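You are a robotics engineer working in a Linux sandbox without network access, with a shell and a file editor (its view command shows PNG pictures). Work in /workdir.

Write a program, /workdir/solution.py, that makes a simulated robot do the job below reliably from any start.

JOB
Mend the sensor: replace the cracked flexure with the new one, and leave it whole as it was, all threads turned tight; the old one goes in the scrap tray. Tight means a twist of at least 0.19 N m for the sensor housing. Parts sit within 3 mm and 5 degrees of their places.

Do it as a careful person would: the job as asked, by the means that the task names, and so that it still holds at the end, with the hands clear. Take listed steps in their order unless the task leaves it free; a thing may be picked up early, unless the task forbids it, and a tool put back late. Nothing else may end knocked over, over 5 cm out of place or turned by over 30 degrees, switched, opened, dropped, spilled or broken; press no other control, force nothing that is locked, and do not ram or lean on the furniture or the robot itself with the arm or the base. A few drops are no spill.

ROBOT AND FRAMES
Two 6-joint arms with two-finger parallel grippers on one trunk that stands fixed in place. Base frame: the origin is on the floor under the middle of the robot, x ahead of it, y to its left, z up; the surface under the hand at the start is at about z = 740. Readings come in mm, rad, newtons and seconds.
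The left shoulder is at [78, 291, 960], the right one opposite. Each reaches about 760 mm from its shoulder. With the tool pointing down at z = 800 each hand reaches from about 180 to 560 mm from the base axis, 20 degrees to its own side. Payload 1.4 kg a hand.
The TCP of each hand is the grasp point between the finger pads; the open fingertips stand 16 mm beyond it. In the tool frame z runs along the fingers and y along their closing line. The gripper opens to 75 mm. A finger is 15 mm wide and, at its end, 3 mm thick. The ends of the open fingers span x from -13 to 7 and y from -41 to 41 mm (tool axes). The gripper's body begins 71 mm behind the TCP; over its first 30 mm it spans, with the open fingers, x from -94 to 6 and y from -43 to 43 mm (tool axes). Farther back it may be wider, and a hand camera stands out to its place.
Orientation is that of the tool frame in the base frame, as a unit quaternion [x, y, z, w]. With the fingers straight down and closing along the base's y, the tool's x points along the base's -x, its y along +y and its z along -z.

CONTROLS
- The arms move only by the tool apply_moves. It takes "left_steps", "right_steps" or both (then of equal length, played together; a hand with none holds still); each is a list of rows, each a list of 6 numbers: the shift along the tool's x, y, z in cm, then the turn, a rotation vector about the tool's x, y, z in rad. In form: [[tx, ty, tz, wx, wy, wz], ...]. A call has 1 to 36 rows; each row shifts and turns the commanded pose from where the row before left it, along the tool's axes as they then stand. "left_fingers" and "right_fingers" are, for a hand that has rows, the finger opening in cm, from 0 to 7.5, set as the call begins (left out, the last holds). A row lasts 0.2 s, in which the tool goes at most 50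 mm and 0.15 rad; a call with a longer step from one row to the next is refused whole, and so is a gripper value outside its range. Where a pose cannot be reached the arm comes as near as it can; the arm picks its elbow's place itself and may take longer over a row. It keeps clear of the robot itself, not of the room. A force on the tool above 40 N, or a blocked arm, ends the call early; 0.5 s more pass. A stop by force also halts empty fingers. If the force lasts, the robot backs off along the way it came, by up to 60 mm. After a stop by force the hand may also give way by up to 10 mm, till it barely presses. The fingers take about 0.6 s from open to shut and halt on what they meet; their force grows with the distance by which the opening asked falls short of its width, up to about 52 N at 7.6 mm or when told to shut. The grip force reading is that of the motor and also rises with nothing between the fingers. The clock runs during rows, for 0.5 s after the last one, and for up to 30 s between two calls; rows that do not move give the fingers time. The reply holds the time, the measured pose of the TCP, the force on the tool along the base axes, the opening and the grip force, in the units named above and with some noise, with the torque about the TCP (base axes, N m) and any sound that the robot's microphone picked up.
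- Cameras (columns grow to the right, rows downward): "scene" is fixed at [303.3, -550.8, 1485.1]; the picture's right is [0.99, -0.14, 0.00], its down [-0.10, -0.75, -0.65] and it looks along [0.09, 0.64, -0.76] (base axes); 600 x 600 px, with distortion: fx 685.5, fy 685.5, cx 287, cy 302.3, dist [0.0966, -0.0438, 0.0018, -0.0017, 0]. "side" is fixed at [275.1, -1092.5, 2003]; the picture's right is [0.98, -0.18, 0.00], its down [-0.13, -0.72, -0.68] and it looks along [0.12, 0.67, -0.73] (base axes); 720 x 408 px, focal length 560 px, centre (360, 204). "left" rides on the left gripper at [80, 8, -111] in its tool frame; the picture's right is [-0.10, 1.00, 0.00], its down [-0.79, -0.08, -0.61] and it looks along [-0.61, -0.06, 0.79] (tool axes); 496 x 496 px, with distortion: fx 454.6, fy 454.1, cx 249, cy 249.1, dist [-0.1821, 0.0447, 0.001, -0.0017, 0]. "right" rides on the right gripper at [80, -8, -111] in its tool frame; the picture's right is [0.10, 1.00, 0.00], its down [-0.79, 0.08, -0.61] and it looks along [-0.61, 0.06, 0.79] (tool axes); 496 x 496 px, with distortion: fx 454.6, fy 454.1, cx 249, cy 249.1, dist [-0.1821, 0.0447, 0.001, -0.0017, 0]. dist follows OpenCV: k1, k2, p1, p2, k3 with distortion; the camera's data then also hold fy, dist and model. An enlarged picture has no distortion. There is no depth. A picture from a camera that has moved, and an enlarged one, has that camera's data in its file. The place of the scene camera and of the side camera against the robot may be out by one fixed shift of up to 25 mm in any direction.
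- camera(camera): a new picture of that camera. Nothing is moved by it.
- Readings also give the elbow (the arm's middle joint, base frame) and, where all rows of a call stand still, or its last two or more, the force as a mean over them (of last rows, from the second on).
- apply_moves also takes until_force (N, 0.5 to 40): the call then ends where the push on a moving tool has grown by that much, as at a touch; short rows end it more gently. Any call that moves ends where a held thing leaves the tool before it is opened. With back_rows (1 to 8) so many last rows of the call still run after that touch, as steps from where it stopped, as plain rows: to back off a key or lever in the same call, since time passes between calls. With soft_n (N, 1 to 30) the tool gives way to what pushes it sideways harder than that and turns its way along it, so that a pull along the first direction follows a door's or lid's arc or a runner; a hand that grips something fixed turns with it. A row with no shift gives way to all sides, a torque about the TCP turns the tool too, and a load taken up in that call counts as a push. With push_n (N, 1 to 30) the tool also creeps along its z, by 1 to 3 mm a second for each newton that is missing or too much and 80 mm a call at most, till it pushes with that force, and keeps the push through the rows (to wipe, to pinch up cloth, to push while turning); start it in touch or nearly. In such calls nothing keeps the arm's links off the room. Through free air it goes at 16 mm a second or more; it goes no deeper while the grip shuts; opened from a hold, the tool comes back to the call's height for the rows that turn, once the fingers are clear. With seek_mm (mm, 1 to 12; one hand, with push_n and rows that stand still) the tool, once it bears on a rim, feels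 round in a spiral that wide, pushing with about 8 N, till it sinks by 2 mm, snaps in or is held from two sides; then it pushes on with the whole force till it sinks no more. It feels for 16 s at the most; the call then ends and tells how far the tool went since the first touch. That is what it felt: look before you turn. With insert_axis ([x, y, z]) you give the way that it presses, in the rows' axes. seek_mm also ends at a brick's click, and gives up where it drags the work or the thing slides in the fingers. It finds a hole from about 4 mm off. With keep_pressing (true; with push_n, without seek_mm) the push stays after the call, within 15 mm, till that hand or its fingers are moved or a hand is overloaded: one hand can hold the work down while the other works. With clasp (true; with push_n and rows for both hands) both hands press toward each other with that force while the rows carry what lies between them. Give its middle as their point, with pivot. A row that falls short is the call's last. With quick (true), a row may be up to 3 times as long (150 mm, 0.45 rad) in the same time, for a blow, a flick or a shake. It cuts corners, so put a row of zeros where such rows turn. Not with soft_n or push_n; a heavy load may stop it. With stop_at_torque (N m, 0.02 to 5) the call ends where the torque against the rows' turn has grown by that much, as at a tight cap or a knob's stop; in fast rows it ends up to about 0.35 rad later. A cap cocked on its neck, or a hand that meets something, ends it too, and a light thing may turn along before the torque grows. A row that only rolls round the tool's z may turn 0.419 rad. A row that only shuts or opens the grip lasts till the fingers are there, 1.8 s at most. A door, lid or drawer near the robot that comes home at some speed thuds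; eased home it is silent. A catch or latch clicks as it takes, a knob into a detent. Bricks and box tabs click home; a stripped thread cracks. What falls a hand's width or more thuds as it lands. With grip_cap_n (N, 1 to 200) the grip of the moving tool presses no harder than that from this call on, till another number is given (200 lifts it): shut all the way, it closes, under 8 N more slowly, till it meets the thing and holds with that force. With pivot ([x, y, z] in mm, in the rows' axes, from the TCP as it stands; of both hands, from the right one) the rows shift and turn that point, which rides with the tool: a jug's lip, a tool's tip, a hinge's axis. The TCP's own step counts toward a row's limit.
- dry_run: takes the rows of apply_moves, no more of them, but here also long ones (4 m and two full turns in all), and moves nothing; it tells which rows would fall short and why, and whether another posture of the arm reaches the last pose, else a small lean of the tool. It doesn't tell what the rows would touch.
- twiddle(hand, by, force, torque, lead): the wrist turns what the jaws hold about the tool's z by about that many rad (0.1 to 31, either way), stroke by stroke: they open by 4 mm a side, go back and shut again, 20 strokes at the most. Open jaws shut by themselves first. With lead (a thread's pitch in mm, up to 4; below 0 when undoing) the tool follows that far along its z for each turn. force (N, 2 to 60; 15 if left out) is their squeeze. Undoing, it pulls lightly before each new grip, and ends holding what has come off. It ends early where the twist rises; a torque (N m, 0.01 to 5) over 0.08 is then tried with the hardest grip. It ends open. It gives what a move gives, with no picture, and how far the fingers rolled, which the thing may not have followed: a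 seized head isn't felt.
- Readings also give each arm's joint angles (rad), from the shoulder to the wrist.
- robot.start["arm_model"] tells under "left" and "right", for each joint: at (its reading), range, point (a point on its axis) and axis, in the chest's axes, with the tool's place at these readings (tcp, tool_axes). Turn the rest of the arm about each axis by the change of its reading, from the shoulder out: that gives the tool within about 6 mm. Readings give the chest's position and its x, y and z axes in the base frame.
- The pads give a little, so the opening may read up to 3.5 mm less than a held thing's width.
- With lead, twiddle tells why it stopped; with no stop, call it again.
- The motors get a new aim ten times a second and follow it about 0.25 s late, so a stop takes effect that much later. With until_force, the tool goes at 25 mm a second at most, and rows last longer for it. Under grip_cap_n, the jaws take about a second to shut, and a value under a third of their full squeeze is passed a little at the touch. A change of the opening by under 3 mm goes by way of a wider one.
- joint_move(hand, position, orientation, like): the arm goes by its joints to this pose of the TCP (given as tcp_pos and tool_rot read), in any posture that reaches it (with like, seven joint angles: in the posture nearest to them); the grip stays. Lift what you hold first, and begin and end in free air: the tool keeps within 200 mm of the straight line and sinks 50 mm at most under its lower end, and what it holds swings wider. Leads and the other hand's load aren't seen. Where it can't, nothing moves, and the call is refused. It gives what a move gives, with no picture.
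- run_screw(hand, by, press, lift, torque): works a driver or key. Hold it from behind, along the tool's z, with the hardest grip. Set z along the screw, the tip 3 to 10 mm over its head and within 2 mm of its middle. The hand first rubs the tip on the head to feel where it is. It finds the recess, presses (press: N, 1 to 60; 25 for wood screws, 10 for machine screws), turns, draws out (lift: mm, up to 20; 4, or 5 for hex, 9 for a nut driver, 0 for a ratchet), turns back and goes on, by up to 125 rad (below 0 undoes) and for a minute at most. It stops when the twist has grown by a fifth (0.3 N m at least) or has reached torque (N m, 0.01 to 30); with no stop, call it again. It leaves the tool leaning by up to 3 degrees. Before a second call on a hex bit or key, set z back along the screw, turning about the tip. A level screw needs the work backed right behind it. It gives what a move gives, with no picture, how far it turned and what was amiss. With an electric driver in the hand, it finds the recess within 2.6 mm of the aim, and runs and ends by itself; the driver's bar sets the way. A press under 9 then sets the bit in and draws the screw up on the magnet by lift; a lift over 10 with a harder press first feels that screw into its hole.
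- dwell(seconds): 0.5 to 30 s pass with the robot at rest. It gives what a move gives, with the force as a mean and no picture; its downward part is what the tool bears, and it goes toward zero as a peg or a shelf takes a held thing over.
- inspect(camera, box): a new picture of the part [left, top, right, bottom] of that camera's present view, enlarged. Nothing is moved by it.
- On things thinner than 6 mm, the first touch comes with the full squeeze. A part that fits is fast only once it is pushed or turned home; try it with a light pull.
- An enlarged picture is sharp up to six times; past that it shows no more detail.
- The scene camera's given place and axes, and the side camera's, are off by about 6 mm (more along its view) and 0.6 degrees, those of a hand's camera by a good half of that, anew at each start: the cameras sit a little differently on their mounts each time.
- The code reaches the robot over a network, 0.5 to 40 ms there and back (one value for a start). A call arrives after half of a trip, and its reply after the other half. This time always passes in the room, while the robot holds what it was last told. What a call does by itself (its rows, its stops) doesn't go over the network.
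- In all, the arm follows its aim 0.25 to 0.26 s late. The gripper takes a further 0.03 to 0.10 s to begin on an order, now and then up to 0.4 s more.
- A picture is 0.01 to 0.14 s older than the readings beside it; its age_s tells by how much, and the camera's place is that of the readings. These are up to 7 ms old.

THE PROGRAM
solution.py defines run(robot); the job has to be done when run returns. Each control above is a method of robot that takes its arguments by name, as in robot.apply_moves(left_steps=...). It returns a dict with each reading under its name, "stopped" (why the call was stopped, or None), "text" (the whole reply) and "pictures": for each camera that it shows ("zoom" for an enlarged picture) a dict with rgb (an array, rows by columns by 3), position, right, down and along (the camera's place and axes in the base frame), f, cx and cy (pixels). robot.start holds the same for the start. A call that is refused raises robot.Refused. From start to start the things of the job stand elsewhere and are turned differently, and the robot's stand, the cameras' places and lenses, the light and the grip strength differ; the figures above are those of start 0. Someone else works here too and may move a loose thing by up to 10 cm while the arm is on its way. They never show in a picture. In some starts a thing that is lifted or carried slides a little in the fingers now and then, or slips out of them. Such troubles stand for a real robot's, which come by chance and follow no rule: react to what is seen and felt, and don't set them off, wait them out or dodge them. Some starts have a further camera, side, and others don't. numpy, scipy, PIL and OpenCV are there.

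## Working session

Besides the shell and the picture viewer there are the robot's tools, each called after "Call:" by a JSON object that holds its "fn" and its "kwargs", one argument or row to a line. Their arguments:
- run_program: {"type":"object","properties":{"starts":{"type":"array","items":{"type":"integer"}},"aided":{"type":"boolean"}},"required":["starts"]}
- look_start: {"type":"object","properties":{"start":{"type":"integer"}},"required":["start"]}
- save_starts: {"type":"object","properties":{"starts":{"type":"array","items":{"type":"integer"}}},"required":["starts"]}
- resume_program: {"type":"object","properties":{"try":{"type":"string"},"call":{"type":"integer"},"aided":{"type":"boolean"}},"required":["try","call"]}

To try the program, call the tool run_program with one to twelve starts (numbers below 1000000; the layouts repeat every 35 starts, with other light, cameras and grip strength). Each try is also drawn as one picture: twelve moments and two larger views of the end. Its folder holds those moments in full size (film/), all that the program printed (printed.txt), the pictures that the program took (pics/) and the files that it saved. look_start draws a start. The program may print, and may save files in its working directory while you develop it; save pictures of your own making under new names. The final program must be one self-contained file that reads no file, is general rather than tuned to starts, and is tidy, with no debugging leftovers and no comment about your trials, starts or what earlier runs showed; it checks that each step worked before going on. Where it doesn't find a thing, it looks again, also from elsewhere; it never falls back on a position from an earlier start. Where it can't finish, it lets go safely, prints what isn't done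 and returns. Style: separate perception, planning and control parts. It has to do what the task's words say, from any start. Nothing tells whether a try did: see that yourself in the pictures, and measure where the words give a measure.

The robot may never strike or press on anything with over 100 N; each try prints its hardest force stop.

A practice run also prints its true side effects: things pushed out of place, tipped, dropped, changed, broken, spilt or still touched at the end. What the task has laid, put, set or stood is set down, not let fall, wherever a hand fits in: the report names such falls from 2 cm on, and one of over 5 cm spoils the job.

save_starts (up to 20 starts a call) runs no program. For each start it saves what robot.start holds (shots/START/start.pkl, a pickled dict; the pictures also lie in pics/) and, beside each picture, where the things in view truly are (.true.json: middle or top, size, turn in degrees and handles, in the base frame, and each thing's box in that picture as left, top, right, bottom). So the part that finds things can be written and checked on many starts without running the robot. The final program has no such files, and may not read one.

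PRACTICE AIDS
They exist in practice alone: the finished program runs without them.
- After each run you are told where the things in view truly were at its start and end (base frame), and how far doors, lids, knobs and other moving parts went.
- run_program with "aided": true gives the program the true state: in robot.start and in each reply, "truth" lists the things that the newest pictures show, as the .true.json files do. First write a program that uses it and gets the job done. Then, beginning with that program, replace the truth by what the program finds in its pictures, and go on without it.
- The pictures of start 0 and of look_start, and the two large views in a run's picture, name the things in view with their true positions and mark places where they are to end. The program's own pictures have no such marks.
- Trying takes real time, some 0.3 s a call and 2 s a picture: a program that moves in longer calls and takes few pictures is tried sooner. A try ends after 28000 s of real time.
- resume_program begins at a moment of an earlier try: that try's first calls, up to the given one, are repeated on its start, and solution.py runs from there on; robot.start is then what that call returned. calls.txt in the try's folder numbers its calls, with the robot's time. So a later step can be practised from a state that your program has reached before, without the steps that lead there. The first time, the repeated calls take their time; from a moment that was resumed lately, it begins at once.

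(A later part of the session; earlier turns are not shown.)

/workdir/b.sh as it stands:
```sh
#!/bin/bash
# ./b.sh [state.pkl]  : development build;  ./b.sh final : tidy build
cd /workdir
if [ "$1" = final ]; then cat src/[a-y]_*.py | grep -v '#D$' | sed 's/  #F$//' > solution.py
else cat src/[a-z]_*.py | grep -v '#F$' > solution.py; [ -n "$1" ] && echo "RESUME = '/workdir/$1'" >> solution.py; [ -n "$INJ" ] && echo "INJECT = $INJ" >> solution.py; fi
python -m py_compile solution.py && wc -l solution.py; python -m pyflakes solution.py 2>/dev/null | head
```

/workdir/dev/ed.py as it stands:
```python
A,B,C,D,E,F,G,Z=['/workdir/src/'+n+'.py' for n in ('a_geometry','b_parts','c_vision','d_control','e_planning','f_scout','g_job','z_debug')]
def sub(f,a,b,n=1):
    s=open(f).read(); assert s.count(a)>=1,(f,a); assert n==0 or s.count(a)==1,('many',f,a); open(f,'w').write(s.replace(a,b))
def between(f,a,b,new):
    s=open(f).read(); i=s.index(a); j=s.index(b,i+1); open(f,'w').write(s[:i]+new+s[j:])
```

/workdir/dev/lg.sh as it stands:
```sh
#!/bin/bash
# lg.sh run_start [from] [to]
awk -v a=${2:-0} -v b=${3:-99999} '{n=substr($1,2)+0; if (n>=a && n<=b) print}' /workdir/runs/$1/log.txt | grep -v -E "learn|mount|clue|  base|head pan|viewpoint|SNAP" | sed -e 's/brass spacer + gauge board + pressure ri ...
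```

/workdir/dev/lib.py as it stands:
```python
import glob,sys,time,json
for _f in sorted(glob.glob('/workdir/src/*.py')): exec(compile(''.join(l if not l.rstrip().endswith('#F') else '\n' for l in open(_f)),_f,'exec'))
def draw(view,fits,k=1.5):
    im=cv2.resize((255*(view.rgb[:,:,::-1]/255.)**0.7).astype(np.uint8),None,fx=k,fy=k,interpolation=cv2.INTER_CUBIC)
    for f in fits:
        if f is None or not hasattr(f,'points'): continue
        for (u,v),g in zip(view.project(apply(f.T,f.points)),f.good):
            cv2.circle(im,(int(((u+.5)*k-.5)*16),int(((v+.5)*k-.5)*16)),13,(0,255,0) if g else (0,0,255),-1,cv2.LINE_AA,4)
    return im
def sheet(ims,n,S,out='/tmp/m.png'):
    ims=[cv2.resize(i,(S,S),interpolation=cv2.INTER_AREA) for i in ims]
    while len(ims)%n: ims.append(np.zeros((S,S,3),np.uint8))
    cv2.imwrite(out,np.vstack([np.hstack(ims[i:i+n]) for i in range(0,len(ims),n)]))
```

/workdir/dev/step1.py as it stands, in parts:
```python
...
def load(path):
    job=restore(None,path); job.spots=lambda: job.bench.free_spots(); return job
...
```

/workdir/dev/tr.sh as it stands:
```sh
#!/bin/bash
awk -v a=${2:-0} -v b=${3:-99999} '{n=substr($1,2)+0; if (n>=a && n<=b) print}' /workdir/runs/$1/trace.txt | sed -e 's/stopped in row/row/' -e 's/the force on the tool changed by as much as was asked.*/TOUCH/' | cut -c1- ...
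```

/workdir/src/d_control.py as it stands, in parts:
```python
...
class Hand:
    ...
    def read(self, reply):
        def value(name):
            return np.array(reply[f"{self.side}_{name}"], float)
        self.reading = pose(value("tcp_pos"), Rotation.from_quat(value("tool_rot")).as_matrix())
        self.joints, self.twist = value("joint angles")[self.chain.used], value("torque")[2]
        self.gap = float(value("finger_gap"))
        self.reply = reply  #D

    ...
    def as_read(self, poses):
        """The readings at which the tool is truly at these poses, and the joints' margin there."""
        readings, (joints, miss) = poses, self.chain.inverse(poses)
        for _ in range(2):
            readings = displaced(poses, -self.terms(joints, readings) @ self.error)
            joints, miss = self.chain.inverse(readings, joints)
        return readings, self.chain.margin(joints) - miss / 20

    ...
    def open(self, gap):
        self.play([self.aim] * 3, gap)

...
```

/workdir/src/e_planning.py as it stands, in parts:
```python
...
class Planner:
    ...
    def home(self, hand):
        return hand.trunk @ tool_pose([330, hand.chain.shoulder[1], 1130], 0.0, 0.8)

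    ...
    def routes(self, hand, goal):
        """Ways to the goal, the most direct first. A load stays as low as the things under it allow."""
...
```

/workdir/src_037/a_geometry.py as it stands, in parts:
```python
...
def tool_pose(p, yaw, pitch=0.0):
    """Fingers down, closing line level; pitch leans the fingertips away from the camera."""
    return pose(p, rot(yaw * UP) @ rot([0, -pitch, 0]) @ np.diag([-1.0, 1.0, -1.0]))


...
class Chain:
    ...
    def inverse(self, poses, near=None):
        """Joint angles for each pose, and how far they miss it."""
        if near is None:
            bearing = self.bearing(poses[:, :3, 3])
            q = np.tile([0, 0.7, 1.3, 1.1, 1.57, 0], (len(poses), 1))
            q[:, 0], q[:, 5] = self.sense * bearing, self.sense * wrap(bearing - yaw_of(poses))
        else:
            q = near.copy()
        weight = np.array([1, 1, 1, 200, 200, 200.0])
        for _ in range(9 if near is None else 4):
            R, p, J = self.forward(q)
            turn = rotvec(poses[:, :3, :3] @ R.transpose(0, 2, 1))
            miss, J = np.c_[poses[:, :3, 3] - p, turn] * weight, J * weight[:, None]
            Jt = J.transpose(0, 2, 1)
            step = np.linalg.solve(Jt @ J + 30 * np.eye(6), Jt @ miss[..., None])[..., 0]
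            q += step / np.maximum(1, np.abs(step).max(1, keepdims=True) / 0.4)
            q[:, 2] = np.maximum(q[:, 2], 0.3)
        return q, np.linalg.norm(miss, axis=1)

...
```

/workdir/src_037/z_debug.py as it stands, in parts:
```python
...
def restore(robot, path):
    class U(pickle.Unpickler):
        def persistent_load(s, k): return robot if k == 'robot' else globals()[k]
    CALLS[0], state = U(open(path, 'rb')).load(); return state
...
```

```bash
cd /workdir; cat > /tmp/e.py <<'EOF'
exec(open('/workdir/dev/ed.py').read())
sub(A,"""            q = near.copy()
""","""            q = np.maximum(near, np.where(np.arange(6) == 2, 0.4, -np.inf))
""")
sub(A,"""            Jt = J.transpose(0, 2, 1)
""","""            J[q[:, 2] <= 0.3, :, 2] = 0  # the elbow is as straight as it may get
            Jt = J.transpose(0, 2, 1)
""")
EOF
cat > /tmp/d2.py <<'EOF'
exec(open('/workdir/dev/lib.py').read())
os.chdir('/tmp')
job=restore(None,'/workdir/runs/037_start122/states/163.pkl'); h=job.hands[1]
rng=np.random.default_rng(0)
Ps=np.array([tool_pose([rng.uniform(200,650),rng.uniform(-400,300),rng.uniform(750,1100)],rng.uniform(-2,3),rng.uniform(-.7,.9)) for _ in range(6000)])
t=time.time(); r,m=h.as_read(Ps); print(time.time()-t); np.save(sys.argv[1],m)
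EOF
python /tmp/d2.py /tmp/m0.npy; python /tmp/e.py; python /tmp/d2.py /tmp/m1.npy; python -c "
import numpy as np
a,b=np.load('/tmp/m0.npy'),np.load('/tmp/m1.npy')
print((a>.06).sum(),(b>.06).sum(),((a>.06)&(b<.06)).sum(),((a<.06)&(b>.06)).sum()); k=(a>.06)&(b<.06); print(a[k].round(2),b[k].round(2))"; python /tmp/d.py | tail -12
```

```text
0.8042123317718506
0.6947457790374756
1914 1915 0 1
[] []
5 20 [0.38] [ 0.37  1.08  0.81  1.16  1.5  -0.49] [0.]
5 30 [0.43] [ 0.37  1.01  0.93  1.1   1.5  -0.49] [0.]
10 0 [-0.12] [ 0.36  1.32  0.3   1.42  1.5  -0.49] [0.4]
10 5 [0.11] [ 0.36  1.22  0.51  1.32  1.5  -0.49] [0.]
10 10 [0.23] [ 0.37  1.16  0.63  1.26  1.5  -0.49] [0.]
10 20 [0.36] [ 0.37  1.07  0.79  1.18  1.5  -0.49] [0.]
10 30 [0.42] [ 0.37  1.01  0.92  1.12  1.5  -0.49] [0.]
22 0 [-0.21] [ 0.36  1.3   0.3   1.44  1.5  -0.49] [2.18]
22 5 [0.01] [ 0.36  1.25  0.41  1.39  1.5  -0.49] [0.]
22 10 [0.17] [ 0.37  1.17  0.57  1.31  1.5  -0.49] [0.]
22 20 [0.31] [ 0.37  1.07  0.75  1.22  1.5  -0.49] [0.]
22 30 [0.38] [ 0.37  1.    0.88  1.16  1.5  -0.49] [0.]
```

```bash
cd /workdir; ./b.sh; cat > /tmp/d.py <<'EOF'
exec(open('/workdir/dev/lib.py').read())
os.chdir('/tmp')
job=restore(None,'/workdir/runs/037_start122/states/163.pkl'); hand=h=job.hands[1]; self=P=job.planner
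goal=P.home(h); t=time.time(); R=P.routes(h,goal); print(len(R), time.time()-t)
for w in R[:2]: print(w[:4,:3,3].round(), h.as_read(w[:4])[1])
EOF
python /tmp/d.py; ./b.sh runs/037_start122/states/138.pkl; dev/lg.sh 037_start112 | grep -B6 -A1 TROUBLE | cut -c1-170; dev/lg.sh 035_start100 | grep -B6 -A1 TROUBLE | cut -c1-170
```

```text
2505 solution.py
5 0.24209308624267578
[[ 539. -125.  841.]
 [ 539. -125.  841.]
 [ 534. -134.  863.]
 [ 520. -147.  885.]] [0.17 0.17 0.32 0.43]
[[ 544. -123.  833.]
 [ 544. -123.  833.]
 [ 534. -125.  849.]
 [ 520. -129.  865.]] [0.07 0.07 0.34 0.45]
2506 solution.py
[147] site tray 0.99 84 [ 2.06 -0.08 0.28 0.09 -0.98 0.2 ]
[149] lowered -0.45 [-1.26 0.13 -0.45 0.01 0.26 0.33]
[152] observe OLD 0.90 228 [ 0.28 1.02 1.64 -0.48 0.16 0.14] 
[152] === STEP [] [('NEW', ([294.6, 99.4, 740. ])), ('stylus', ([384.2, -76.4, 748. ])), ('housing', ([323.7, 213.1, 740.6])), ('STACK', ([353.6, 309. , 743.1])), ('OLD',
[152] grasp NEW 0.85 left 11.46
[155] observe NEW 0.80 204 [ 3.72 33.77 1.27 0.08 0.67 -84.75] 
[155] !!! TROUBLE the NEW lies otherwise than was thought 
[155] === STEP [] [('NEW', ([298.4, 133.2, 741.3])), ('stylus', ([384.2, -76.4, 748. ])), ('housing', ([323.7, 213.1, 740.6])), ('STACK', ([353.6, 309. , 743.1])), ('OLD'
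[155] grasp NEW 0.85 left 11.46
[158] observe NEW 0.83 211 [ 0.63 0.73 -0.67 1.26 -1.19 90.23] 
[158] !!! TROUBLE the NEW lies otherwise than was thought 
[158] === STEP [] [('NEW', ([299. , 133.9, 740.6])), ('stylus', ([384.2, -76.4, 748. ])), ('housing', ([323.7, 213.1, 740.6])), ('STACK', ([353.6, 309. , 743.1])), ('OLD'
[146] lowered 0.80 [ 0.52 0.01 0.8 -0.05 -0.1 -0.39]
[149] observe OLD 0.89 226 [ 0.39 2.22 0.96 -0.46 -0.96 -0.3 ] 
[149] === STEP [] [('NEW', ([ 422.9, -113.2, 741.3])), ('stylus', ([459.4, -38.5, 749.8])), ('housing', ([340.7, 127.4, 737.8])), ('STACK', ([395.7, 254.9, 739.6])), ('OL
[149] grasp NEW 4.40 left 20.05
[152] observe NEW 0.96 244 [-1.16 -0.41 -0.83 0.11 -0.31 -0.39] 
[154] observe NEW 0.97 247 [-1.24 -0.06 0.96 -0.01 0.04 -0.04] 
[156] !!! TROUBLE the fingers met something on the way to the NEW 
[156] === STEP [] [('NEW', ([ 420.5, -113.7, 741.4])), ('stylus', ([459.4, -38.5, 749.8])), ('housing', ([340.7, 127.4, 737.8])), ('STACK', ([395.7, 254.9, 739.6])), ('OL
```

Call:
{"fn": "resume_program", "kwargs": {
  "try": "037_start122",
  "call": 138
}}

```text
start 122: the program ran to its end; ended at 651 s after 226 calls; force stops 0; side effects: none; picture: runs/038_start122/film.png
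truly, at the start (base frame, mm): new flexure middle [433.0, -156.0, 751.0], turned -18.0 degrees; stylus middle [475.0, -10.0, 821.0], turned -90.0 degrees; sensor housing middle [475.0, -10.0, 793.0], turned -90.0 degrees; scrap tray top [516.0, 206.0, 744.0], turned -95.0 degrees; green spares board middle [406.0, -209.0, 758.0], turned -90.0 degrees; pattern projector middle [310.0, -325.0, 771.0], turned -90.0 degrees; diffuser ring middle [392.0, -332.0, 751.0], turned -90.0 degrees; marker ball middle [300.0, -390.0, 761.0], turned -90.0 degrees; scrap tray middle [516.0, 206.0, 752.0], turned -95.0 degrees; ring light middle [480.0, -332.0, 752.0], turned -90.0 degrees; knurled nut middle [355.0, -415.0, 754.0], turned -90.0 degrees; grey projector board middle [440.0, -370.0, 748.0], turned -90.0 degrees; spacer middle [410.0, -415.0, 761.0], turned -90.0 degrees; camera middle [565.0, -332.0, 766.0], turned -90.0 degrees; lens cap middle [485.0, -412.0, 752.0], turned -90.0 degrees; long lens middle [565.0, -410.0, 774.0], turned -90.0 degrees
truly, at the end (base frame, mm): new flexure middle [475.0, -10.0, 778.0], turned -90.0 degrees; gauge board middle [475.0, -10.0, 800.0], turned -89.0 degrees; pressure ring middle [475.0, -10.0, 811.0], turned -89.0 degrees; stylus middle [476.0, -10.0, 821.0], turned -89.0 degrees; sensor housing middle [475.0, -10.0, 793.0], turned 151.0 degrees; cracked flexure middle [519.0, 207.0, 750.0], turned -95.0 degrees; scrap tray top [516.0, 206.0, 744.0], turned -95.0 degrees; pattern projector middle [310.0, -325.0, 771.0], turned -90.0 degrees; marker ball middle [300.0, -390.0, 761.0], turned -90.0 degrees; diffuser ring middle [392.0, -332.0, 751.0], turned -90.0 degrees; knurled nut middle [355.0, -415.0, 754.0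], turned -90.0 degrees; spacer middle [410.0, -415.0, 761.0], turned -90.0 degrees; green spares board middle [406.0, -209.0, 758.0], turned -90.0 degrees; grey projector board middle [440.0, -370.0, 748.0], turned -90.0 degrees; ring light middle [480.0, -332.0, 752.0], turned -90.0 degrees; lens cap middle [485.0, -412.0, 752.0], turned -90.0 degrees
Trying again: the cracked flexure has come along with the brass spacer.
Trying again: the fingers met something on the way to the new flexure.
The sensor is mended and the cracked flexure lies in the scrap tray.
```

```bash
cd /workdir; ./b.sh; W=150 dev/lg.sh 038_start122 138 260 | grep -v -E "observe|at grasp"; dev/tr.sh 035_start100 150 166 | cut -c1-190
```

```text
2505 solution.py
[138] === STEP ['OLD'] [('NEW', ([ 445.3, -151.1, 744.6])), ('stylus', ([ 466. , -203.7, 746.7])), ('housing', ([357.7, -2.4, 741.1]))] [None, 'STACK'
[138] site STACK 100.00 None
[138] site STACK 1.61 ('table', ([357.4 , 98.87, 740. ]), (0.0))
[141] hold STACK 0.89 147 [-0.37 0.24 -1.5 -0.3 -1.68 -0.26]
[141] !!! TROUBLE the OLD has come along with the S 
[144] hold OLD + STACK 0.93 191 [ 0.24 0.16 -0.05 -0.16 0.24 0.03]
[144] === STEP [] [('NEW', ([ 445.3, -151.1, 744.6])), ('stylus', ([ 466. , -203.7, 746.7])), ('housing', ([357.7, -2.4, 741.1]))] [None, 'OLD + STACK
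[144] site OLD + STACK 100.00 None
[144] site OLD + STACK 1.64 ('table', ([352.4 , 98.87, 740. ]), (0.0))
[147] hold OLD + STACK 0.90 184 [-0.12 0. -0.1 0.06 -0.19 0.66]
[151] lowered 3.31 [-0.68 -0.5 3.31 0.01 0. -0.32]
[154] === STEP [] [('NEW', ([ 445.3, -151.1, 744.6])), ('stylus', ([ 466. , -203.7, 746.7])), ('housing', ([357.7, -2.4, 741.1])), ('OLD', ([351.9, 99
[154] grasp STACK 100.00 None None
[154] grasp STACK 2.52 right 11.46
[165] hold STACK 0.80 148 [ 0.15 0.29 -0.63 -0.14 0.86 0.69]
[165] === STEP [] [('NEW', ([ 445.3, -151.1, 744.6])), ('stylus', ([ 466. , -203.7, 746.7])), ('housing', ([357.7, -2.4, 741.1])), ('OLD', ([351.9, 99
[165] site STACK 100.00 None
[165] site STACK 2.38 ('table', ([367.4 , -96.13, 740. ]), (0.0))
[168] hold STACK 0.94 169 [ 0.32 -0.03 0.22 0.03 0.62 -0.01]
[170] lowered -0.54 [ 0.33 0.45 -0.54 -0.11 0.18 -0.06]
[173] === STEP [] [('NEW', ([ 445.3, -151.1, 744.6])), ('stylus', ([ 466. , -203.7, 746.7])), ('housing', ([357.7, -2.4, 741.1])), ('OLD', ([351.9, 99
[173] grasp OLD 2.15 left 11.46
[187] hold OLD 0.97 212 [-0.57 -0.1 -0.52 0.06 -0.21 -0.04]
[187] === STEP [] [('NEW', ([ 445.3, -151.1, 744.6])), ('stylus', ([ 466. , -203.7, 746.7])), ('housing', ([357.7, -2.4, 741.1])), ('STACK', ([367.4, 
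[187] site OLD 0.04 ('tray', ([516.8 , 219.94, 746. ]), (0.0))
[190] hold OLD 1.00 217 [ 0.03 -0.05 -0.01 0.15 -0.02 0.08]
[190] site tray 0.91 75 [ 2.59 0.23 -2.35 1.54 0.94 0.98]
[192] lowered 1.11 [-0.68 0.56 1.11 0.18 0.33 -0.2 ]
[195] === STEP [] [('NEW', ([ 445.3, -151.1, 744.6])), ('stylus', ([ 466. , -203.7, 746.7])), ('housing', ([357.7, -2.4, 741.1])), ('STACK', ([367.4, 
[195] grasp NEW 1.51 left 20.05
[202] !!! TROUBLE the fingers met something on the way to the NEW 
[202] === STEP [] [('NEW', ([ 445.2, -149.5, 746.6])), ('stylus', ([ 466. , -203.7, 746.7])), ('housing', ([357.7, -2.4, 741.1])), ('STACK', ([367.4, 
[202] grasp NEW 1.84 left 20.05
[213] hold NEW 0.94 208 [-0.52 -0.1 -0.28 0.09 0.02 -0.12]
[213] === STEP [] [('stylus', ([ 466. , -203.7, 746.7])), ('housing', ([357.7, -2.4, 741.1])), ('STACK', ([367.4, -96.6, 740.1])), ('OLD', ([519.6, 21
[213] site NEW 1.06 ('base', ([482.4 , -1.13, 772. ]), (0.0))
[216] hold NEW 0.91 203 [-0.1 0.09 0.15 0.25 -0.01 0.23]
[218] hold NEW 0.94 209 [ 0.04 -0.03 -0.04 0.16 -0. 0.01]
[223] lowered -0.69 [-1.46 -0.7 -0.69 -0.29 0.1 0.23]
[226] seated NEW [ 0.27 -0.5 -0.47 -0.63 0.19 0.36]
[226] === STEP ['NEW'] [('stylus', ([ 466. , -203.7, 746.7])), ('housing', ([357.7, -2.4, 741.1])), ('STACK', ([367.4, -96.6, 740.1])), ('OLD', ([519.
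[226] grasp STACK 0.30 left 20.05
[237] hold STACK 0.72 138 [-0.44 -0.13 0. 0.18 -0.15 0.32]
[237] === STEP ['NEW'] [('stylus', ([ 466. , -203.7, 746.7])), ('housing', ([357.7, -2.4, 741.1])), ('OLD', ([519.6, 219.3, 744.8]))] ['STACK', None]
[237] site STACK 0.01 ('base', ([482.4 , -1.13, 784. ]), (0.0))
[240] hold STACK 0.72 132 [ 0. -0.16 0. 0.14 0.02 -0.1 ]
[242] hold STACK 0.71 130 [ 0.03 -0. -0.02 0.06 0.01 0.02]
[247] lowered 0.85 [-0.64 -0.31 0.85 0.08 -0.36 -0.46]
[250] seated STACK [-0.52 1.27 1.95 0.08 -0.63 3.21]
[250] === STEP ['NEW', 'S', 'G', 'C'] [('stylus', ([ 466. , -203.7, 746.7])), ('housing', ([357.7, -2.4, 741.1])), ('OLD', ([519.6, 219.3, 744.8]))] [
[250] grasp housing 1.00 left 20.05
[151 278s] l n=28 fingers=6.6 p=[419.8 -81.2 826.4] lag=[ 2.4  2.4 -2.1  0.3 -0.6  0.3] yaw=-78 F=[1.4, -0.8, 1.1] T=[0.04, 0.0, 0.03] gap=66.3  
[153 280s] l n=6 l_force=12 p=[418.3 -96.1 785.8] lag=[ 1.7  4.9 -2.6  0.5 -0.5  0. ] yaw=-79 F=[-6.5, 5.9, 0.6] T=[0.03, 0.01, -0.01] gap=66.3  
[155 283s] l n=7 l_force=12 p=[ 421.2 -110.8  760.8] lag=[ 3.4  2.9 -2.4  0.2 -0.6  0. ] yaw=-79 F=[5.0, -4.0, 1.0] T=[0.02, 0.1, 0.0] gap=66.3 row 7 (left hand): TOUCH
[156 284s] l n=3  p=[ 420.3 -105.1  774.3] lag=[ 2.2  3.5 -5.1  0.6 -0.4  0.3] yaw=-78 F=[6.0, -5.9, -1.1] T=[-0.04, -0.02, 0.07] gap=66.3  
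[158 291s] l n=32 fingers=6.6 p=[418.3 -67.2 825.2] lag=[-1.1  1.8  3.4 -0.2 -0.1 -0. ] yaw=-89 F=[-0.1, -0.6, 2.4] T=[0.04, -0.04, -0.02] gap=66.3  
[160 294s] l n=6 l_force=12 p=[420.9 -93.1 788.3] lag=[-2.1  1.3  3.7 -0.2  0.1 -0.4] yaw=-89 F=[-3.6, 3.1, 1.4] T=[-0.02, 0.03, -0.05] gap=66.3  
[162 296s] l n=7 l_force=12 p=[ 421.1 -108.8  765.7] lag=[-1.4  0.6  3.3 -0.4  0.3 -0.6] yaw=-89 F=[-4.7, 4.6, 1.5] T=[0.02, 0.05, -0.02] gap=66.3  
[164 297s] l n=2  p=[ 422.1 -107.6  763.7] lag=[ 0.3  0.1  4.2 -0.7  0.1 -0.3] yaw=-89 F=[-4.6, 4.2, 1.8] T=[-0.01, 0.0, 0.0] gap=66.3  
[165 298s] l n=2  p=[ 419.6 -107.3  761.8] lag=[-0.6 -0.2  3.2 -0.7 -0.1 -0.2] yaw=-89 F=[0.1, -0.4, -0.1] T=[-0.02, 0.04, -0.02] gap=66.3  
[166 299s] l n=2  p=[ 420.9 -107.6  762.5] lag=[-0.  -0.5  2.9 -0.8 -0.3  0.1] yaw=-89 F=[-3.5, 3.5, 0.8] T=[-0.06, -0.01, -0.01] gap=66.3  
```

Call:
{"fn": "run_program", "kwargs": {
  "starts": [124,125,126,127,128,130,131,132,133,134,135,136]
}}

```text
start 124: the program ran to its end; ended at 552 s after 299 calls; force stops 0; side effects: none; picture: runs/039_start124/film.png
truly, at the start (base frame, mm): new flexure middle [202.0, -129.0, 746.0], turned -53.0 degrees; stylus middle [375.0, 90.0, 821.0], turned -90.0 degrees; sensor housing middle [375.0, 90.0, 793.0], turned -90.0 degrees; scrap tray top [449.0, 272.0, 744.0], turned -127.0 degrees; long lens middle [465.0, -310.0, 774.0], turned -90.0 degrees; lens cap middle [385.0, -312.0, 752.0], turned -90.0 degrees; ring light middle [380.0, -232.0, 752.0], turned -90.0 degrees; spacer middle [310.0, -315.0, 761.0], turned -90.0 degrees; camera middle [465.0, -232.0, 766.0], turned -90.0 degrees; grey projector board middle [340.0, -270.0, 748.0], turned -90.0 degrees; diffuser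 ring middle [292.0, -232.0, 751.0], turned -90.0 degrees; marker ball middle [200.0, -290.0, 761.0], turned -90.0 degrees; face plate middle [470.0, -520.0, 760.0], turned -90.0 degrees; face plate rest middle [470.0, -520.0, 748.0], turned -90.0 degrees; camera head base middle [325.0, -520.0, 772.0], turned -90.0 degrees; green spares board middle [335.0, -75.0, 758.0], turned -90.0 degrees
truly, at the end (base frame, mm): new flexure middle [375.0, 90.0, 778.0], turned -90.0 degrees; stylus middle [375.0, 89.0, 821.0], turned -20.0 degrees; sensor housing middle [375.0, 90.0, 793.0], turned -31.0 degrees; cracked flexure middle [448.0, 272.0, 750.0], turned -47.0 degrees; scrap tray top [449.0, 272.0, 744.0], turned -127.0 degrees; spacer middle [310.0, -315.0, 761.0], turned -90.0 degrees; long lens middle [465.0, -310.0, 774.0], turned -90.0 degrees; lens cap middle [385.0, -312.0, 752.0], turned -90.0 degrees; diffuser ring middle [292.0, -232.0, 751.0], turned -90.0 degrees; grey projector board middle [340.0, -270.0, 748.0], turned -90.0 degrees; ring light middle [380.0, -232.0, 752.0], turned -90.0 degrees; marker ball middle [200.0, -290.0, 761.0], turned -90.0 degrees; pattern projector middle [210.0, -225.0, 771.0], turned -90.0 degrees; camera middle [465.0, -232.0, 766.0], turned -90.0 degrees; scrap tray middle [449.0, 272.0, 752.0], turned -127.0 degrees; camera head base middle [325.0, -520.0, 772.0], turned -90.0 degrees
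The sensor is mended and the cracked flexure lies in the scrap tray.

start 125: the program ran to its end; ended at 545 s after 310 calls; force stops 0; side effects: none; picture: runs/039_start125/film.png
truly, at the start (base frame, mm): new flexure middle [495.0, 40.0, 746.0], turned 67.0 degrees; stylus middle [375.0, 40.0, 821.0], turned -90.0 degrees; sensor housing middle [375.0, 40.0, 793.0], turned -90.0 degrees; scrap tray top [473.0, 181.0, 744.0], turned -85.0 degrees; green spares board middle [335.0, -125.0, 758.0], turned -90.0 degrees; pattern projector middle [210.0, -275.0, 771.0], turned -90.0 degrees; scrap tray middle [473.0, 181.0, 752.0], turned -85.0 degrees; diffuser ring middle [292.0, -282.0, 751.0], turned -90.0 degrees; ring light middle [380.0, -282.0, 752.0], turned -90.0 degrees; marker ball middle [200.0, -340.0, 761.0], turned -90.0 degrees; grey projector board middle [340.0, -320.0, 748.0], turned -90.0 degrees; camera middle [465.0, -282.0, 766.0], turned -90.0 degrees; lens cap middle [385.0, -362.0, 752.0], turned -90.0 degrees; long lens middle [465.0, -360.0, 774.0], turned -90.0 degrees; force sensor leaflet middle [684.0, 80.0, 873.0], turned -84.0 degrees
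truly, at the end (base frame, mm): new flexure middle [375.0, 40.0, 778.0], turned 90.0 degrees; stylus middle [375.0, 39.0, 821.0], turned -129.0 degrees; sensor housing middle [375.0, 40.0, 793.0], turned -50.0 degrees; cracked flexure middle [475.0, 181.0, 750.0], turned -125.0 degrees; scrap tray top [473.0, 181.0, 744.0], turned -85.0 degrees; spacer middle [310.0, -365.0, 761.0], turned -90.0 degrees; diffuser ring middle [292.0, -282.0, 751.0], turned -90.0 degrees; ring light middle [380.0, -282.0, 752.0], turned -90.0 degrees; long lens middle [465.0, -360.0, 774.0], turned -90.0 degrees; lens cap middle [385.0, -362.0, 752.0], turned -90.0 degrees; pattern projector middle [210.0, -275.0, 771.0], turned -90.0 degrees; grey projector board middle [340.0, -320.0, 748.0], turned -90.0 degrees; marker ball middle [200.0, -340.0, 761.0], turned -90.0 degrees; camera middle [465.0, -282.0, 766.0], turned -90.0 degrees; green spares board middle [334.0, -125.0, 758.0], turned -90.0 degrees; scrap tray middle [473.0, 181.0, 752.0], turned -85.0 degrees
The sensor is mended and the cracked flexure lies in the scrap tray.

start 126: the program ran to its end; ended at 1108 s after 524 calls; force stops 0; side effects: sensor board is still touched; picture: runs/039_start126/film.png
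truly, at the start (base frame, mm): new flexure middle [273.0, 57.0, 746.0], turned -34.0 degrees; stylus middle [375.0, 90.0, 821.0], turned -90.0 degrees; sensor housing middle [375.0, 90.0, 793.0], turned -90.0 degrees; scrap tray top [387.0, 271.0, 744.0], turned -56.0 degrees; long lens middle [465.0, -310.0, 774.0], turned -90.0 degrees; lens cap middle [385.0, -312.0, 752.0], turned -90.0 degrees; ring light middle [380.0, -232.0, 752.0], turned -90.0 degrees; spacer middle [310.0, -315.0, 761.0], turned -90.0 degrees; camera middle [465.0, -232.0, 766.0], turned -90.0 degrees; grey projector board middle [340.0, -270.0, 748.0], turned -90.0 degrees; diffuser ring middle [292.0, -232.0, 751.0], turned -90.0 degrees; knurled nut middle [255.0, -315.0, 754.0], turned -90.0 degrees; marker ball middle [200.0, -290.0, 761.0], turned -90.0 degrees; face plate middle [470.0, -520.0, 760.0], turned -90.0 degrees; camera head base middle [325.0, -520.0, 772.0], turned -90.0 degrees; face plate rest middle [470.0, -520.0, 748.0], turned -90.0 degrees
truly, at the end (base frame, mm): new flexure middle [273.0, 57.0, 746.0], turned -34.0 degrees; brass spacer middle [274.0, 126.0, 745.0], turned 92.0 degrees; gauge board middle [498.0, 346.0, 747.0], turned -174.0 degrees; pressure ring middle [327.0, 397.0, 745.0], turned -67.0 degrees; stylus middle [380.0, -75.0, 791.0], turned -40.0 degrees; sensor housing middle [300.0, 194.0, 769.0], turned 30.0 degrees; cracked flexure middle [375.0, 90.0, 778.0], turned -90.0 degrees; scrap tray top [395.0, 287.0, 744.0], turned -55.0 degrees; scrap tray middle [395.0, 287.0, 752.0], turned -55.0 degrees; force sensor leaflet middle [648.0, 194.0, 873.0], turned -86.0 degrees; spacer middle [307.0, -323.0, 761.0], turned -93.0 degrees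; long lens middle [462.0, -328.0, 774.0], turned -92.0 degrees; lens cap middle [382.0, -324.0, 752.0], turned -93.0 degrees; knurled nut middle [252.0, -320.0, 754.0], turned -93.0 degrees; diffuser ring middle [293.0, -239.0, 751.0], turned -93.0 degrees; ring light middle [382.0, -240.0, 752.0], turned -95.0 degrees
Trying again: the left hand was stopped: stopped in row 16 (left hand): the held thing left the tool; the commanded pose is now the measured one.
Trying again: the fingers met something on the way to the gauge board.
Trying again: the fingers met something on the way to the gauge board.
Trying again: the gauge board does not go down into its place.
Trying again: the gauge board does not go down into its place.
Trying again: the gauge board does not go down into its place.
Trying again: the left hand has no way to where it should go.
Trying again: the left hand has no way to where it should go.
Trying again: there is no room for the gauge board.
Trying again: there is no room for the gauge board.
Trying again: there is no room for the gauge board.
Trying again: the gauge board does not go down into its place.
Trying again: the gauge board does not go down into its place.
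Trying again: the left hand was stopped: it fell short.
Trying again: the left hand was stopped: it fell short.
Trying again: the left hand was stopped: it fell short.
Trying again: the fingers met something on the way to the gauge board.
Given up: the left hand was stopped: it fell short. Not done: the cracked flexure is still in the sensor.
The left hand stays where it is: the left hand was stopped: it fell short.

start 127: the program ran to its end; ended at 524 s after 285 calls; force stops 0; side effects: none; picture: runs/039_start127/film.png
truly, at the start (base frame, mm): new flexure middle [535.0, -91.0, 746.0], turned -99.0 degrees; stylus middle [375.0, -10.0, 821.0], turned -90.0 degrees; sensor housing middle [375.0, -10.0, 793.0], turned -90.0 degrees; scrap tray top [506.0, 54.0, 744.0], turned -72.0 degrees; green spares board middle [335.0, -175.0, 758.0], turned -90.0 degrees; pattern projector middle [210.0, -325.0, 771.0], turned -90.0 degrees; diffuser ring middle [292.0, -332.0, 751.0], turned -90.0 degrees; scrap tray middle [506.0, 54.0, 752.0], turned -72.0 degrees; ring light middle [380.0, -332.0, 752.0], turned -90.0 degrees; grey projector board middle [340.0, -370.0, 748.0], turned -90.0 degrees; camera middle [465.0, -332.0, 766.0], turned -90.0 degrees; long lens middle [465.0, -410.0, 774.0], turned -90.0 degrees
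truly, at the end (base frame, mm): new flexure middle [375.0, -10.0, 778.0], turned -90.0 degrees; stylus middle [375.0, -11.0, 821.0], turned -90.0 degrees; sensor housing middle [375.0, -10.0, 793.0], turned -1.0 degrees; cracked flexure middle [509.0, 54.0, 750.0], turned -102.0 degrees; scrap tray top [507.0, 53.0, 744.0], turned -72.0 degrees; ring light middle [380.0, -332.0, 752.0], turned -90.0 degrees; diffuser ring middle [292.0, -332.0, 751.0], turned -90.0 degrees; camera middle [465.0, -332.0, 766.0], turned -90.0 degrees; pattern projector middle [210.0, -325.0, 771.0], turned -90.0 degrees; long lens middle [465.0, -410.0, 774.0], turned -90.0 degrees; grey projector board middle [340.0, -370.0, 748.0], turned -90.0 degrees; green spares board middle [335.0, -175.0, 758.0], turned -90.0 degrees
The sensor is mended and the cracked flexure lies in the scrap tray.

start 128: the program ran to its end; ended at 510 s after 278 calls; force stops 0; side effects: none; picture: runs/039_start128/film.png
truly, at the start (base frame, mm): new flexure middle [300.0, -141.0, 746.0], turned 170.0 degrees; stylus middle [475.0, 90.0, 821.0], turned -90.0 degrees; sensor housing middle [475.0, 90.0, 793.0], turned -90.0 degrees; scrap tray top [529.0, 238.0, 744.0], turned -123.0 degrees; pattern projector middle [310.0, -225.0, 771.0], turned -90.0 degrees; green spares board middle [435.0, -75.0, 758.0], turned -90.0 degrees; diffuser ring middle [392.0, -232.0, 751.0], turned -90.0 degrees; marker ball middle [300.0, -290.0, 761.0], turned -90.0 degrees; knurled nut middle [355.0, -315.0, 754.0], turned -90.0 degrees; ring light middle [480.0, -232.0, 752.0], turned -90.0 degrees; scrap tray middle [529.0, 238.0, 752.0], turned -123.0 degrees; grey projector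 board middle [440.0, -270.0, 748.0], turned -90.0 degrees; spacer middle [410.0, -315.0, 761.0], turned -90.0 degrees; lens cap middle [485.0, -312.0, 752.0], turned -90.0 degrees; camera middle [565.0, -232.0, 766.0], turned -90.0 degrees; long lens middle [565.0, -310.0, 774.0], turned -90.0 degrees
truly, at the end (base frame, mm): new flexure middle [475.0, 90.0, 778.0], turned -90.0 degrees; stylus middle [476.0, 90.0, 821.0], turned -90.0 degrees; sensor housing middle [475.0, 90.0, 793.0], turned -58.0 degrees; cracked flexure middle [530.0, 236.0, 750.0], turned -84.0 degrees; scrap tray top [529.0, 238.0, 744.0], turned -123.0 degrees; marker ball middle [300.0, -290.0, 761.0], turned -90.0 degrees; pattern projector middle [310.0, -225.0, 771.0], turned -90.0 degrees; knurled nut middle [355.0, -315.0, 754.0], turned -90.0 degrees; spacer middle [410.0, -315.0, 761.0], turned -90.0 degrees; diffuser ring middle [392.0, -232.0, 751.0], turned -90.0 degrees; grey projector board middle [440.0, -270.0, 748.0], turned -90.0 degrees; lens cap middle [485.0, -312.0, 752.0], turned -90.0 degrees; ring light middle [480.0, -232.0, 752.0], turned -90.0 degrees; long lens middle [565.0, -310.0, 774.0], turned -90.0 degrees; scrap tray middle [529.0, 238.0, 752.0], turned -123.0 degrees; camera middle [565.0, -232.0, 766.0], turned -90.0 degrees
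The sensor is mended and the cracked flexure lies in the scrap tray.

start 130: the program ran to its end; ended at 548 s after 303 calls; force stops 0; side effects: none; picture: runs/039_start130/film.png
truly, at the start (base frame, mm): new flexure middle [459.0, 33.0, 746.0], turned -131.0 degrees; stylus middle [375.0, 140.0, 821.0], turned -90.0 degrees; sensor housing middle [375.0, 140.0, 793.0], turned -90.0 degrees; scrap tray top [441.0, 313.0, 744.0], turned -93.0 degrees; long lens middle [465.0, -260.0, 774.0], turned -90.0 degrees; lens cap middle [385.0, -262.0, 752.0], turned -90.0 degrees; spacer middle [310.0, -265.0, 761.0], turned -90.0 degrees; grey projector board middle [340.0, -220.0, 748.0], turned -90.0 degrees; ring light middle [380.0, -182.0, 752.0], turned -90.0 degrees; camera middle [465.0, -182.0, 766.0], turned -90.0 degrees; knurled nut middle [255.0, -265.0, 754.0], turned -90.0 degrees; diffuser ring middle [292.0, -182.0, 751.0], turned -90.0 degrees; face plate middle [470.0, -470.0, 760.0], turned -90.0 degrees; camera head base middle [325.0, -470.0, 772.0], turned -90.0 degrees; face plate rest middle [470.0, -470.0, 748.0], turned -90.0 degrees; marker ball middle [200.0, -240.0, 761.0], turned -90.0 degrees
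truly, at the end (base frame, mm): stylus middle [375.0, 140.0, 821.0], turned -88.0 degrees; sensor housing middle [375.0, 140.0, 793.0], turned -37.0 degrees; cracked flexure middle [438.0, 314.0, 750.0], turned -63.0 degrees; scrap tray top [441.0, 313.0, 744.0], turned -93.0 degrees; spacer middle [310.0, -265.0, 761.0], turned -90.0 degrees; long lens middle [465.0, -260.0, 774.0], turned -90.0 degrees; lens cap middle [385.0, -262.0, 752.0], turned -90.0 degrees; knurled nut middle [255.0, -265.0, 754.0], turned -90.0 degrees; grey projector board middle [340.0, -220.0, 748.0], turned -90.0 degrees; marker ball middle [200.0, -240.0, 761.0], turned -90.0 degrees; scrap tray middle [441.0, 313.0, 752.0], turned -93.0 degrees; diffuser ring middle [292.0, -182.0, 751.0], turned -90.0 degrees; ring light middle [380.0, -182.0, 752.0], turned -90.0 degrees; pattern projector middle [210.0, -175.0, 771.0], turned -90.0 degrees; camera middle [465.0, -182.0, 766.0], turned -90.0 degrees; camera head base middle [325.0, -470.0, 772.0], turned -90.0 degrees
The sensor is mended and the cracked flexure lies in the scrap tray.

start 131: the program ran to its end; ended at 499 s after 276 calls; force stops 0; side effects: none; picture: runs/039_start131/film.png
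truly, at the start (base frame, mm): new flexure middle [438.0, -11.0, 750.0], turned -119.0 degrees; stylus middle [475.0, 90.0, 821.0], turned -90.0 degrees; sensor housing middle [475.0, 90.0, 793.0], turned -90.0 degrees; scrap tray top [519.0, 265.0, 744.0], turned -94.0 degrees; pattern projector middle [310.0, -225.0, 771.0], turned -90.0 degrees; green spares board middle [409.0, -65.0, 758.0], turned -109.0 degrees; diffuser ring middle [392.0, -232.0, 751.0], turned -90.0 degrees; marker ball middle [300.0, -290.0, 761.0], turned -90.0 degrees; scrap tray middle [519.0, 265.0, 752.0], turned -94.0 degrees; knurled nut middle [355.0, -315.0, 754.0], turned -90.0 degrees; ring light middle [480.0, -232.0, 752.0], turned -90.0 degrees; grey projector board middle [440.0, -270.0, 748.0], turned -90.0 degrees; spacer middle [410.0, -315.0, 761.0], turned -90.0 degrees; lens cap middle [485.0, -312.0, 752.0], turned -90.0 degrees; camera middle [565.0, -232.0, 766.0], turned -90.0 degrees
truly, at the end (base frame, mm): new flexure middle [475.0, 90.0, 778.0], turned -90.0 degrees; stylus middle [475.0, 90.0, 822.0], turned -90.0 degrees; sensor housing middle [475.0, 90.0, 793.0], turned -69.0 degrees; cracked flexure middle [519.0, 264.0, 750.0], turned -63.0 degrees; scrap tray top [519.0, 265.0, 744.0], turned -94.0 degrees; marker ball middle [300.0, -290.0, 761.0], turned -90.0 degrees; pattern projector middle [310.0, -225.0, 771.0], turned -90.0 degrees; knurled nut middle [355.0, -315.0, 754.0], turned -90.0 degrees; spacer middle [410.0, -315.0, 761.0], turned -90.0 degrees; diffuser ring middle [392.0, -232.0, 751.0], turned -90.0 degrees; grey projector board middle [440.0, -270.0, 748.0], turned -90.0 degrees; lens cap middle [485.0, -312.0, 752.0],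 turned -90.0 degrees; ring light middle [480.0, -232.0, 752.0], turned -90.0 degrees; long lens middle [565.0, -310.0, 774.0], turned -90.0 degrees; camera middle [565.0, -232.0, 766.0], turned -90.0 degrees; scrap tray middle [519.0, 265.0, 752.0], turned -94.0 degrees
The sensor is mended and the cracked flexure lies in the scrap tray.

start 132: the program ran to its end; ended at 718 s after 385 calls; force stops 0; side effects: none; picture: runs/039_start132/film.png
truly, at the start (base frame, mm): new flexure middle [384.0, -185.0, 752.0], turned -10.0 degrees; stylus middle [375.0, -10.0, 821.0], turned -90.0 degrees; sensor housing middle [375.0, -10.0, 793.0], turned -90.0 degrees; scrap tray top [432.0, 189.0, 744.0], turned -118.0 degrees; green spares board middle [308.0, -168.0, 758.0], turned -111.0 degrees; pattern projector middle [210.0, -325.0, 771.0], turned -90.0 degrees; scrap tray middle [432.0, 189.0, 752.0], turned -118.0 degrees; diffuser ring middle [292.0, -332.0, 751.0], turned -90.0 degrees; ring light middle [380.0, -332.0, 752.0], turned -90.0 degrees; grey projector board middle [340.0, -370.0, 748.0], turned -90.0 degrees; camera middle [465.0, -332.0, 766.0], turned -90.0 degrees; knurled nut middle [255.0, -415.0, 754.0], turned -90.0 degrees; long lens middle [465.0, -410.0, 774.0], turned -90.0 degrees; force sensor leaflet middle [658.0, 113.0, 873.0], turned -100.0 degrees
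truly, at the end (base frame, mm): stylus middle [376.0, -10.0, 821.0], turned 161.0 degrees; sensor housing middle [375.0, -10.0, 793.0], turned 16.0 degrees; cracked flexure middle [436.0, 188.0, 750.0], turned -88.0 degrees; scrap tray top [432.0, 189.0, 744.0], turned -118.0 degrees; diffuser ring middle [292.0, -332.0, 751.0], turned -90.0 degrees; ring light middle [380.0, -332.0, 752.0], turned -90.0 degrees; pattern projector middle [210.0, -325.0, 771.0], turned -90.0 degrees; grey projector board middle [340.0, -370.0, 748.0], turned -90.0 degrees; long lens middle [465.0, -410.0, 774.0], turned -90.0 degrees; knurled nut middle [255.0, -415.0, 754.0], turned -90.0 degrees; green spares board middle [308.0, -168.0, 758.0], turned -111.0 degrees; scrap tray middle [432.0, 189.0, 752.0], turned -118.0 degrees
Trying again: the stylus is not where it was.
Trying again: the stylus does not sit right.
The sensor is mended and the cracked flexure lies in the scrap tray.

start 133: the program ran to its end; ended at 508 s after 280 calls; force stops 0; side effects: none; picture: runs/039_start133/film.png
truly, at the start (base frame, mm): new flexure middle [583.0, 122.0, 746.0], turned 78.0 degrees; stylus middle [475.0, 90.0, 821.0], turned -90.0 degrees; sensor housing middle [475.0, 90.0, 793.0], turned -90.0 degrees; scrap tray top [523.0, 234.0, 744.0], turned -97.0 degrees; pattern projector middle [310.0, -225.0, 771.0], turned -90.0 degrees; green spares board middle [435.0, -75.0, 758.0], turned -90.0 degrees; scrap tray middle [523.0, 234.0, 752.0], turned -97.0 degrees; diffuser ring middle [392.0, -232.0, 751.0], turned -90.0 degrees; ring light middle [480.0, -232.0, 752.0], turned -90.0 degrees; grey projector board middle [440.0, -270.0, 748.0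], turned -90.0 degrees; spacer middle [410.0, -315.0, 761.0], turned -90.0 degrees; lens cap middle [485.0, -312.0, 752.0], turned -90.0 degrees; camera middle [565.0, -232.0, 766.0], turned -90.0 degrees
truly, at the end (base frame, mm): new flexure middle [475.0, 90.0, 778.0], turned 90.0 degrees; stylus middle [476.0, 90.0, 821.0], turned -100.0 degrees; sensor housing middle [475.0, 90.0, 793.0], turned -51.0 degrees; cracked flexure middle [523.0, 233.0, 750.0], turned -58.0 degrees; scrap tray top [523.0, 234.0, 744.0], turned -97.0 degrees; pattern projector middle [310.0, -225.0, 771.0], turned -90.0 degrees; spacer middle [410.0, -315.0, 761.0], turned -90.0 degrees; diffuser ring middle [392.0, -232.0, 751.0], turned -90.0 degrees; grey projector board middle [440.0, -270.0, 748.0], turned -90.0 degrees; lens cap middle [485.0, -312.0, 752.0], turned -90.0 degrees; ring light middle [480.0, -232.0, 752.0], turned -90.0 degrees; long lens middle [565.0, -310.0, 774.0], turned -90.0 degrees; scrap tray middle [523.0, 234.0, 752.0], turned -97.0 degrees; camera middle [565.0, -232.0, 766.0], turned -90.0 degrees
The sensor is mended and the cracked flexure lies in the scrap tray.

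start 134: the program ran to its end; ended at 573 s after 333 calls; force stops 0; side effects: none; picture: runs/039_start134/film.png
truly, at the start (base frame, mm): new flexure middle [515.0, -156.0, 752.0], turned -129.0 degrees; stylus middle [475.0, -10.0, 821.0], turned -90.0 degrees; sensor housing middle [475.0, -10.0, 793.0], turned -90.0 degrees; scrap tray top [517.0, 157.0, 744.0], turned -90.0 degrees; pattern projector middle [310.0, -325.0, 771.0], turned -90.0 degrees; green spares board middle [458.0, -183.0, 758.0], turned -98.0 degrees; diffuser ring middle [392.0, -332.0, 751.0], turned -90.0 degrees; marker ball middle [300.0, -390.0, 761.0], turned -90.0 degrees; ring light middle [480.0, -332.0, 752.0], turned -90.0 degrees; knurled nut middle [355.0, -415.0, 754.0], turned -90.0 degrees; grey projector board middle [440.0, -370.0, 748.0], turned -90.0 degrees; scrap tray middle [517.0, 157.0, 752.0], turned -90.0 degrees; spacer middle [410.0, -415.0, 761.0], turned -90.0 degrees; camera middle [565.0, -332.0, 766.0], turned -90.0 degrees; lens cap middle [485.0, -412.0, 752.0], turned -90.0 degrees; long lens middle [565.0, -410.0, 774.0], turned -90.0 degrees
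truly, at the end (base frame, mm): new flexure middle [475.0, -10.0, 778.0], turned -90.0 degrees; stylus middle [476.0, -10.0, 821.0], turned -91.0 degrees; sensor housing middle [475.0, -10.0, 793.0], turned -15.0 degrees; cracked flexure middle [517.0, 158.0, 750.0], turned -50.0 degrees; scrap tray top [517.0, 157.0, 744.0], turned -90.0 degrees; pattern projector middle [310.0, -325.0, 771.0], turned -90.0 degrees; marker ball middle [300.0, -390.0, 761.0], turned -90.0 degrees; diffuser ring middle [392.0, -332.0, 751.0], turned -90.0 degrees; knurled nut middle [355.0, -415.0, 754.0], turned -90.0 degrees; spacer middle [410.0, -415.0, 761.0], turned -90.0 degrees; grey projector board middle [440.0, -370.0, 748.0], turned -90.0 degrees; ring light middle [480.0, -332.0, 752.0], turned -90.0 degrees; lens cap middle [485.0, -412.0, 752.0], turned -90.0 degrees; green spares board middle [458.0, -183.0, 758.0], turned -98.0 degrees; camera middle [565.0, -332.0, 766.0], turned -90.0 degrees; long lens middle [565.0, -410.0, 774.0], turned -90.0 degrees
The sensor is mended and the cracked flexure lies in the scrap tray.

start 135: the program ran to its end; ended at 562 s after 305 calls; force stops 0; side effects: none; picture: runs/039_start135/film.png
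truly, at the start (base frame, mm): new flexure middle [444.0, -101.0, 746.0], turned 14.0 degrees; stylus middle [475.0, 140.0, 821.0], turned -90.0 degrees; sensor housing middle [475.0, 140.0, 793.0], turned -90.0 degrees; scrap tray top [520.0, 308.0, 744.0], turned -79.0 degrees; pattern projector middle [310.0, -175.0, 771.0], turned -90.0 degrees; marker ball middle [300.0, -240.0, 761.0], turned -90.0 degrees; diffuser ring middle [392.0, -182.0, 751.0], turned -90.0 degrees; green spares board middle [435.0, -25.0, 758.0], turned -90.0 degrees; knurled nut middle [355.0, -265.0, 754.0], turned -90.0 degrees; scrap tray middle [520.0, 308.0, 752.0], turned -79.0 degrees; spacer middle [410.0, -265.0, 761.0], turned -90.0 degrees; ring light middle [480.0, -182.0, 752.0], turned -90.0 degrees; grey projector board middle [440.0, -220.0, 748.0], turned -90.0 degrees; lens cap middle [485.0, -262.0, 752.0], turned -90.0 degrees; camera middle [565.0, -182.0, 766.0], turned -90.0 degrees; long lens middle [565.0, -260.0, 774.0], turned -90.0 degrees
truly, at the end (base frame, mm): new flexure middle [475.0, 140.0, 778.0], turned -90.0 degrees; stylus middle [476.0, 140.0, 821.0], turned -123.0 degrees; sensor housing middle [475.0, 140.0, 793.0], turned 84.0 degrees; cracked flexure middle [522.0, 309.0, 750.0], turned -110.0 degrees; scrap tray top [521.0, 308.0, 744.0], turned -79.0 degrees; marker ball middle [300.0, -240.0, 761.0], turned -90.0 degrees; knurled nut middle [355.0, -265.0, 754.0], turned -90.0 degrees; spacer middle [410.0, -265.0, 761.0], turned -90.0 degrees; pattern projector middle [310.0, -175.0, 771.0], turned -90.0 degrees; diffuser ring middle [392.0, -182.0, 751.0], turned -90.0 degrees; lens cap middle [485.0, -262.0, 752.0], turned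 -90.0 degrees; grey projector board middle [440.0, -220.0, 748.0], turned -90.0 degrees; ring light middle [480.0, -182.0, 752.0], turned -90.0 degrees; long lens middle [565.0, -260.0, 774.0], turned -90.0 degrees; camera head base middle [425.0, -470.0, 772.0], turned -90.0 degrees; scrap tray middle [521.0, 308.0, 752.0], turned -79.0 degrees
Trying again: the left hand was stopped: stopped in row 8 (left hand): the held thing left the tool; the commanded pose is now the measured one.
The sensor is mended and the cracked flexure lies in the scrap tray.

start 136: the program ran to its end; ended at 527 s after 285 calls; force stops 0; side effects: none; picture: runs/039_start136/film.png
truly, at the start (base frame, mm): new flexure middle [418.0, -181.0, 752.0], turned -19.0 degrees; stylus middle [375.0, -10.0, 821.0], turned -90.0 degrees; sensor housing middle [375.0, -10.0, 793.0], turned -90.0 degrees; scrap tray top [459.0, 147.0, 744.0], turned -81.0 degrees; green spares board middle [391.0, -149.0, 758.0], turned -60.0 degrees; pattern projector middle [210.0, -325.0, 771.0], turned -90.0 degrees; diffuser ring middle [292.0, -332.0, 751.0], turned -90.0 degrees; ring light middle [380.0, -332.0, 752.0], turned -90.0 degrees; scrap tray middle [459.0, 147.0, 752.0], turned -81.0 degrees; grey projector board middle [340.0, -370.0, 748.0], turned -90.0 degrees; marker ball middle [200.0, -390.0, 761.0], turned -90.0 degrees; camera middle [465.0, -332.0, 766.0], turned -90.0 degrees; spacer middle [310.0, -415.0, 761.0], turned -90.0 degrees; knurled nut middle [255.0, -415.0, 754.0], turned -90.0 degrees; lens cap middle [385.0, -412.0, 752.0], turned -90.0 degrees; long lens middle [465.0, -410.0, 774.0], turned -90.0 degrees
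truly, at the end (base frame, mm): new flexure middle [375.0, -10.0, 778.0], turned -89.0 degrees; stylus middle [376.0, -10.0, 821.0], turned -80.0 degrees; sensor housing middle [375.0, -10.0, 793.0], turned 41.0 degrees; cracked flexure middle [459.0, 148.0, 750.0], turned -61.0 degrees; scrap tray top [459.0, 147.0, 744.0], turned -81.0 degrees; diffuser ring middle [292.0, -332.0, 751.0], turned -90.0 degrees; ring light middle [380.0, -332.0, 752.0], turned -90.0 degrees; pattern projector middle [210.0, -325.0, 771.0], turned -90.0 degrees; spacer middle [310.0, -415.0, 761.0], turned -90.0 degrees; grey projector board middle [340.0, -370.0, 748.0], turned -90.0 degrees; lens cap middle [385.0, -412.0, 752.0], turned -90.0 degrees; knurled nut middle [255.0, -415.0, 754.0], turned -90.0 degrees; marker ball middle [200.0, -390.0, 761.0], turned -90.0 degrees; green spares board middle [392.0, -149.0, 758.0], turned -60.0 degrees; scrap tray middle [459.0, 147.0, 752.0], turned -81.0 degrees
The sensor is mended and the cracked flexure lies in the scrap tray.
```

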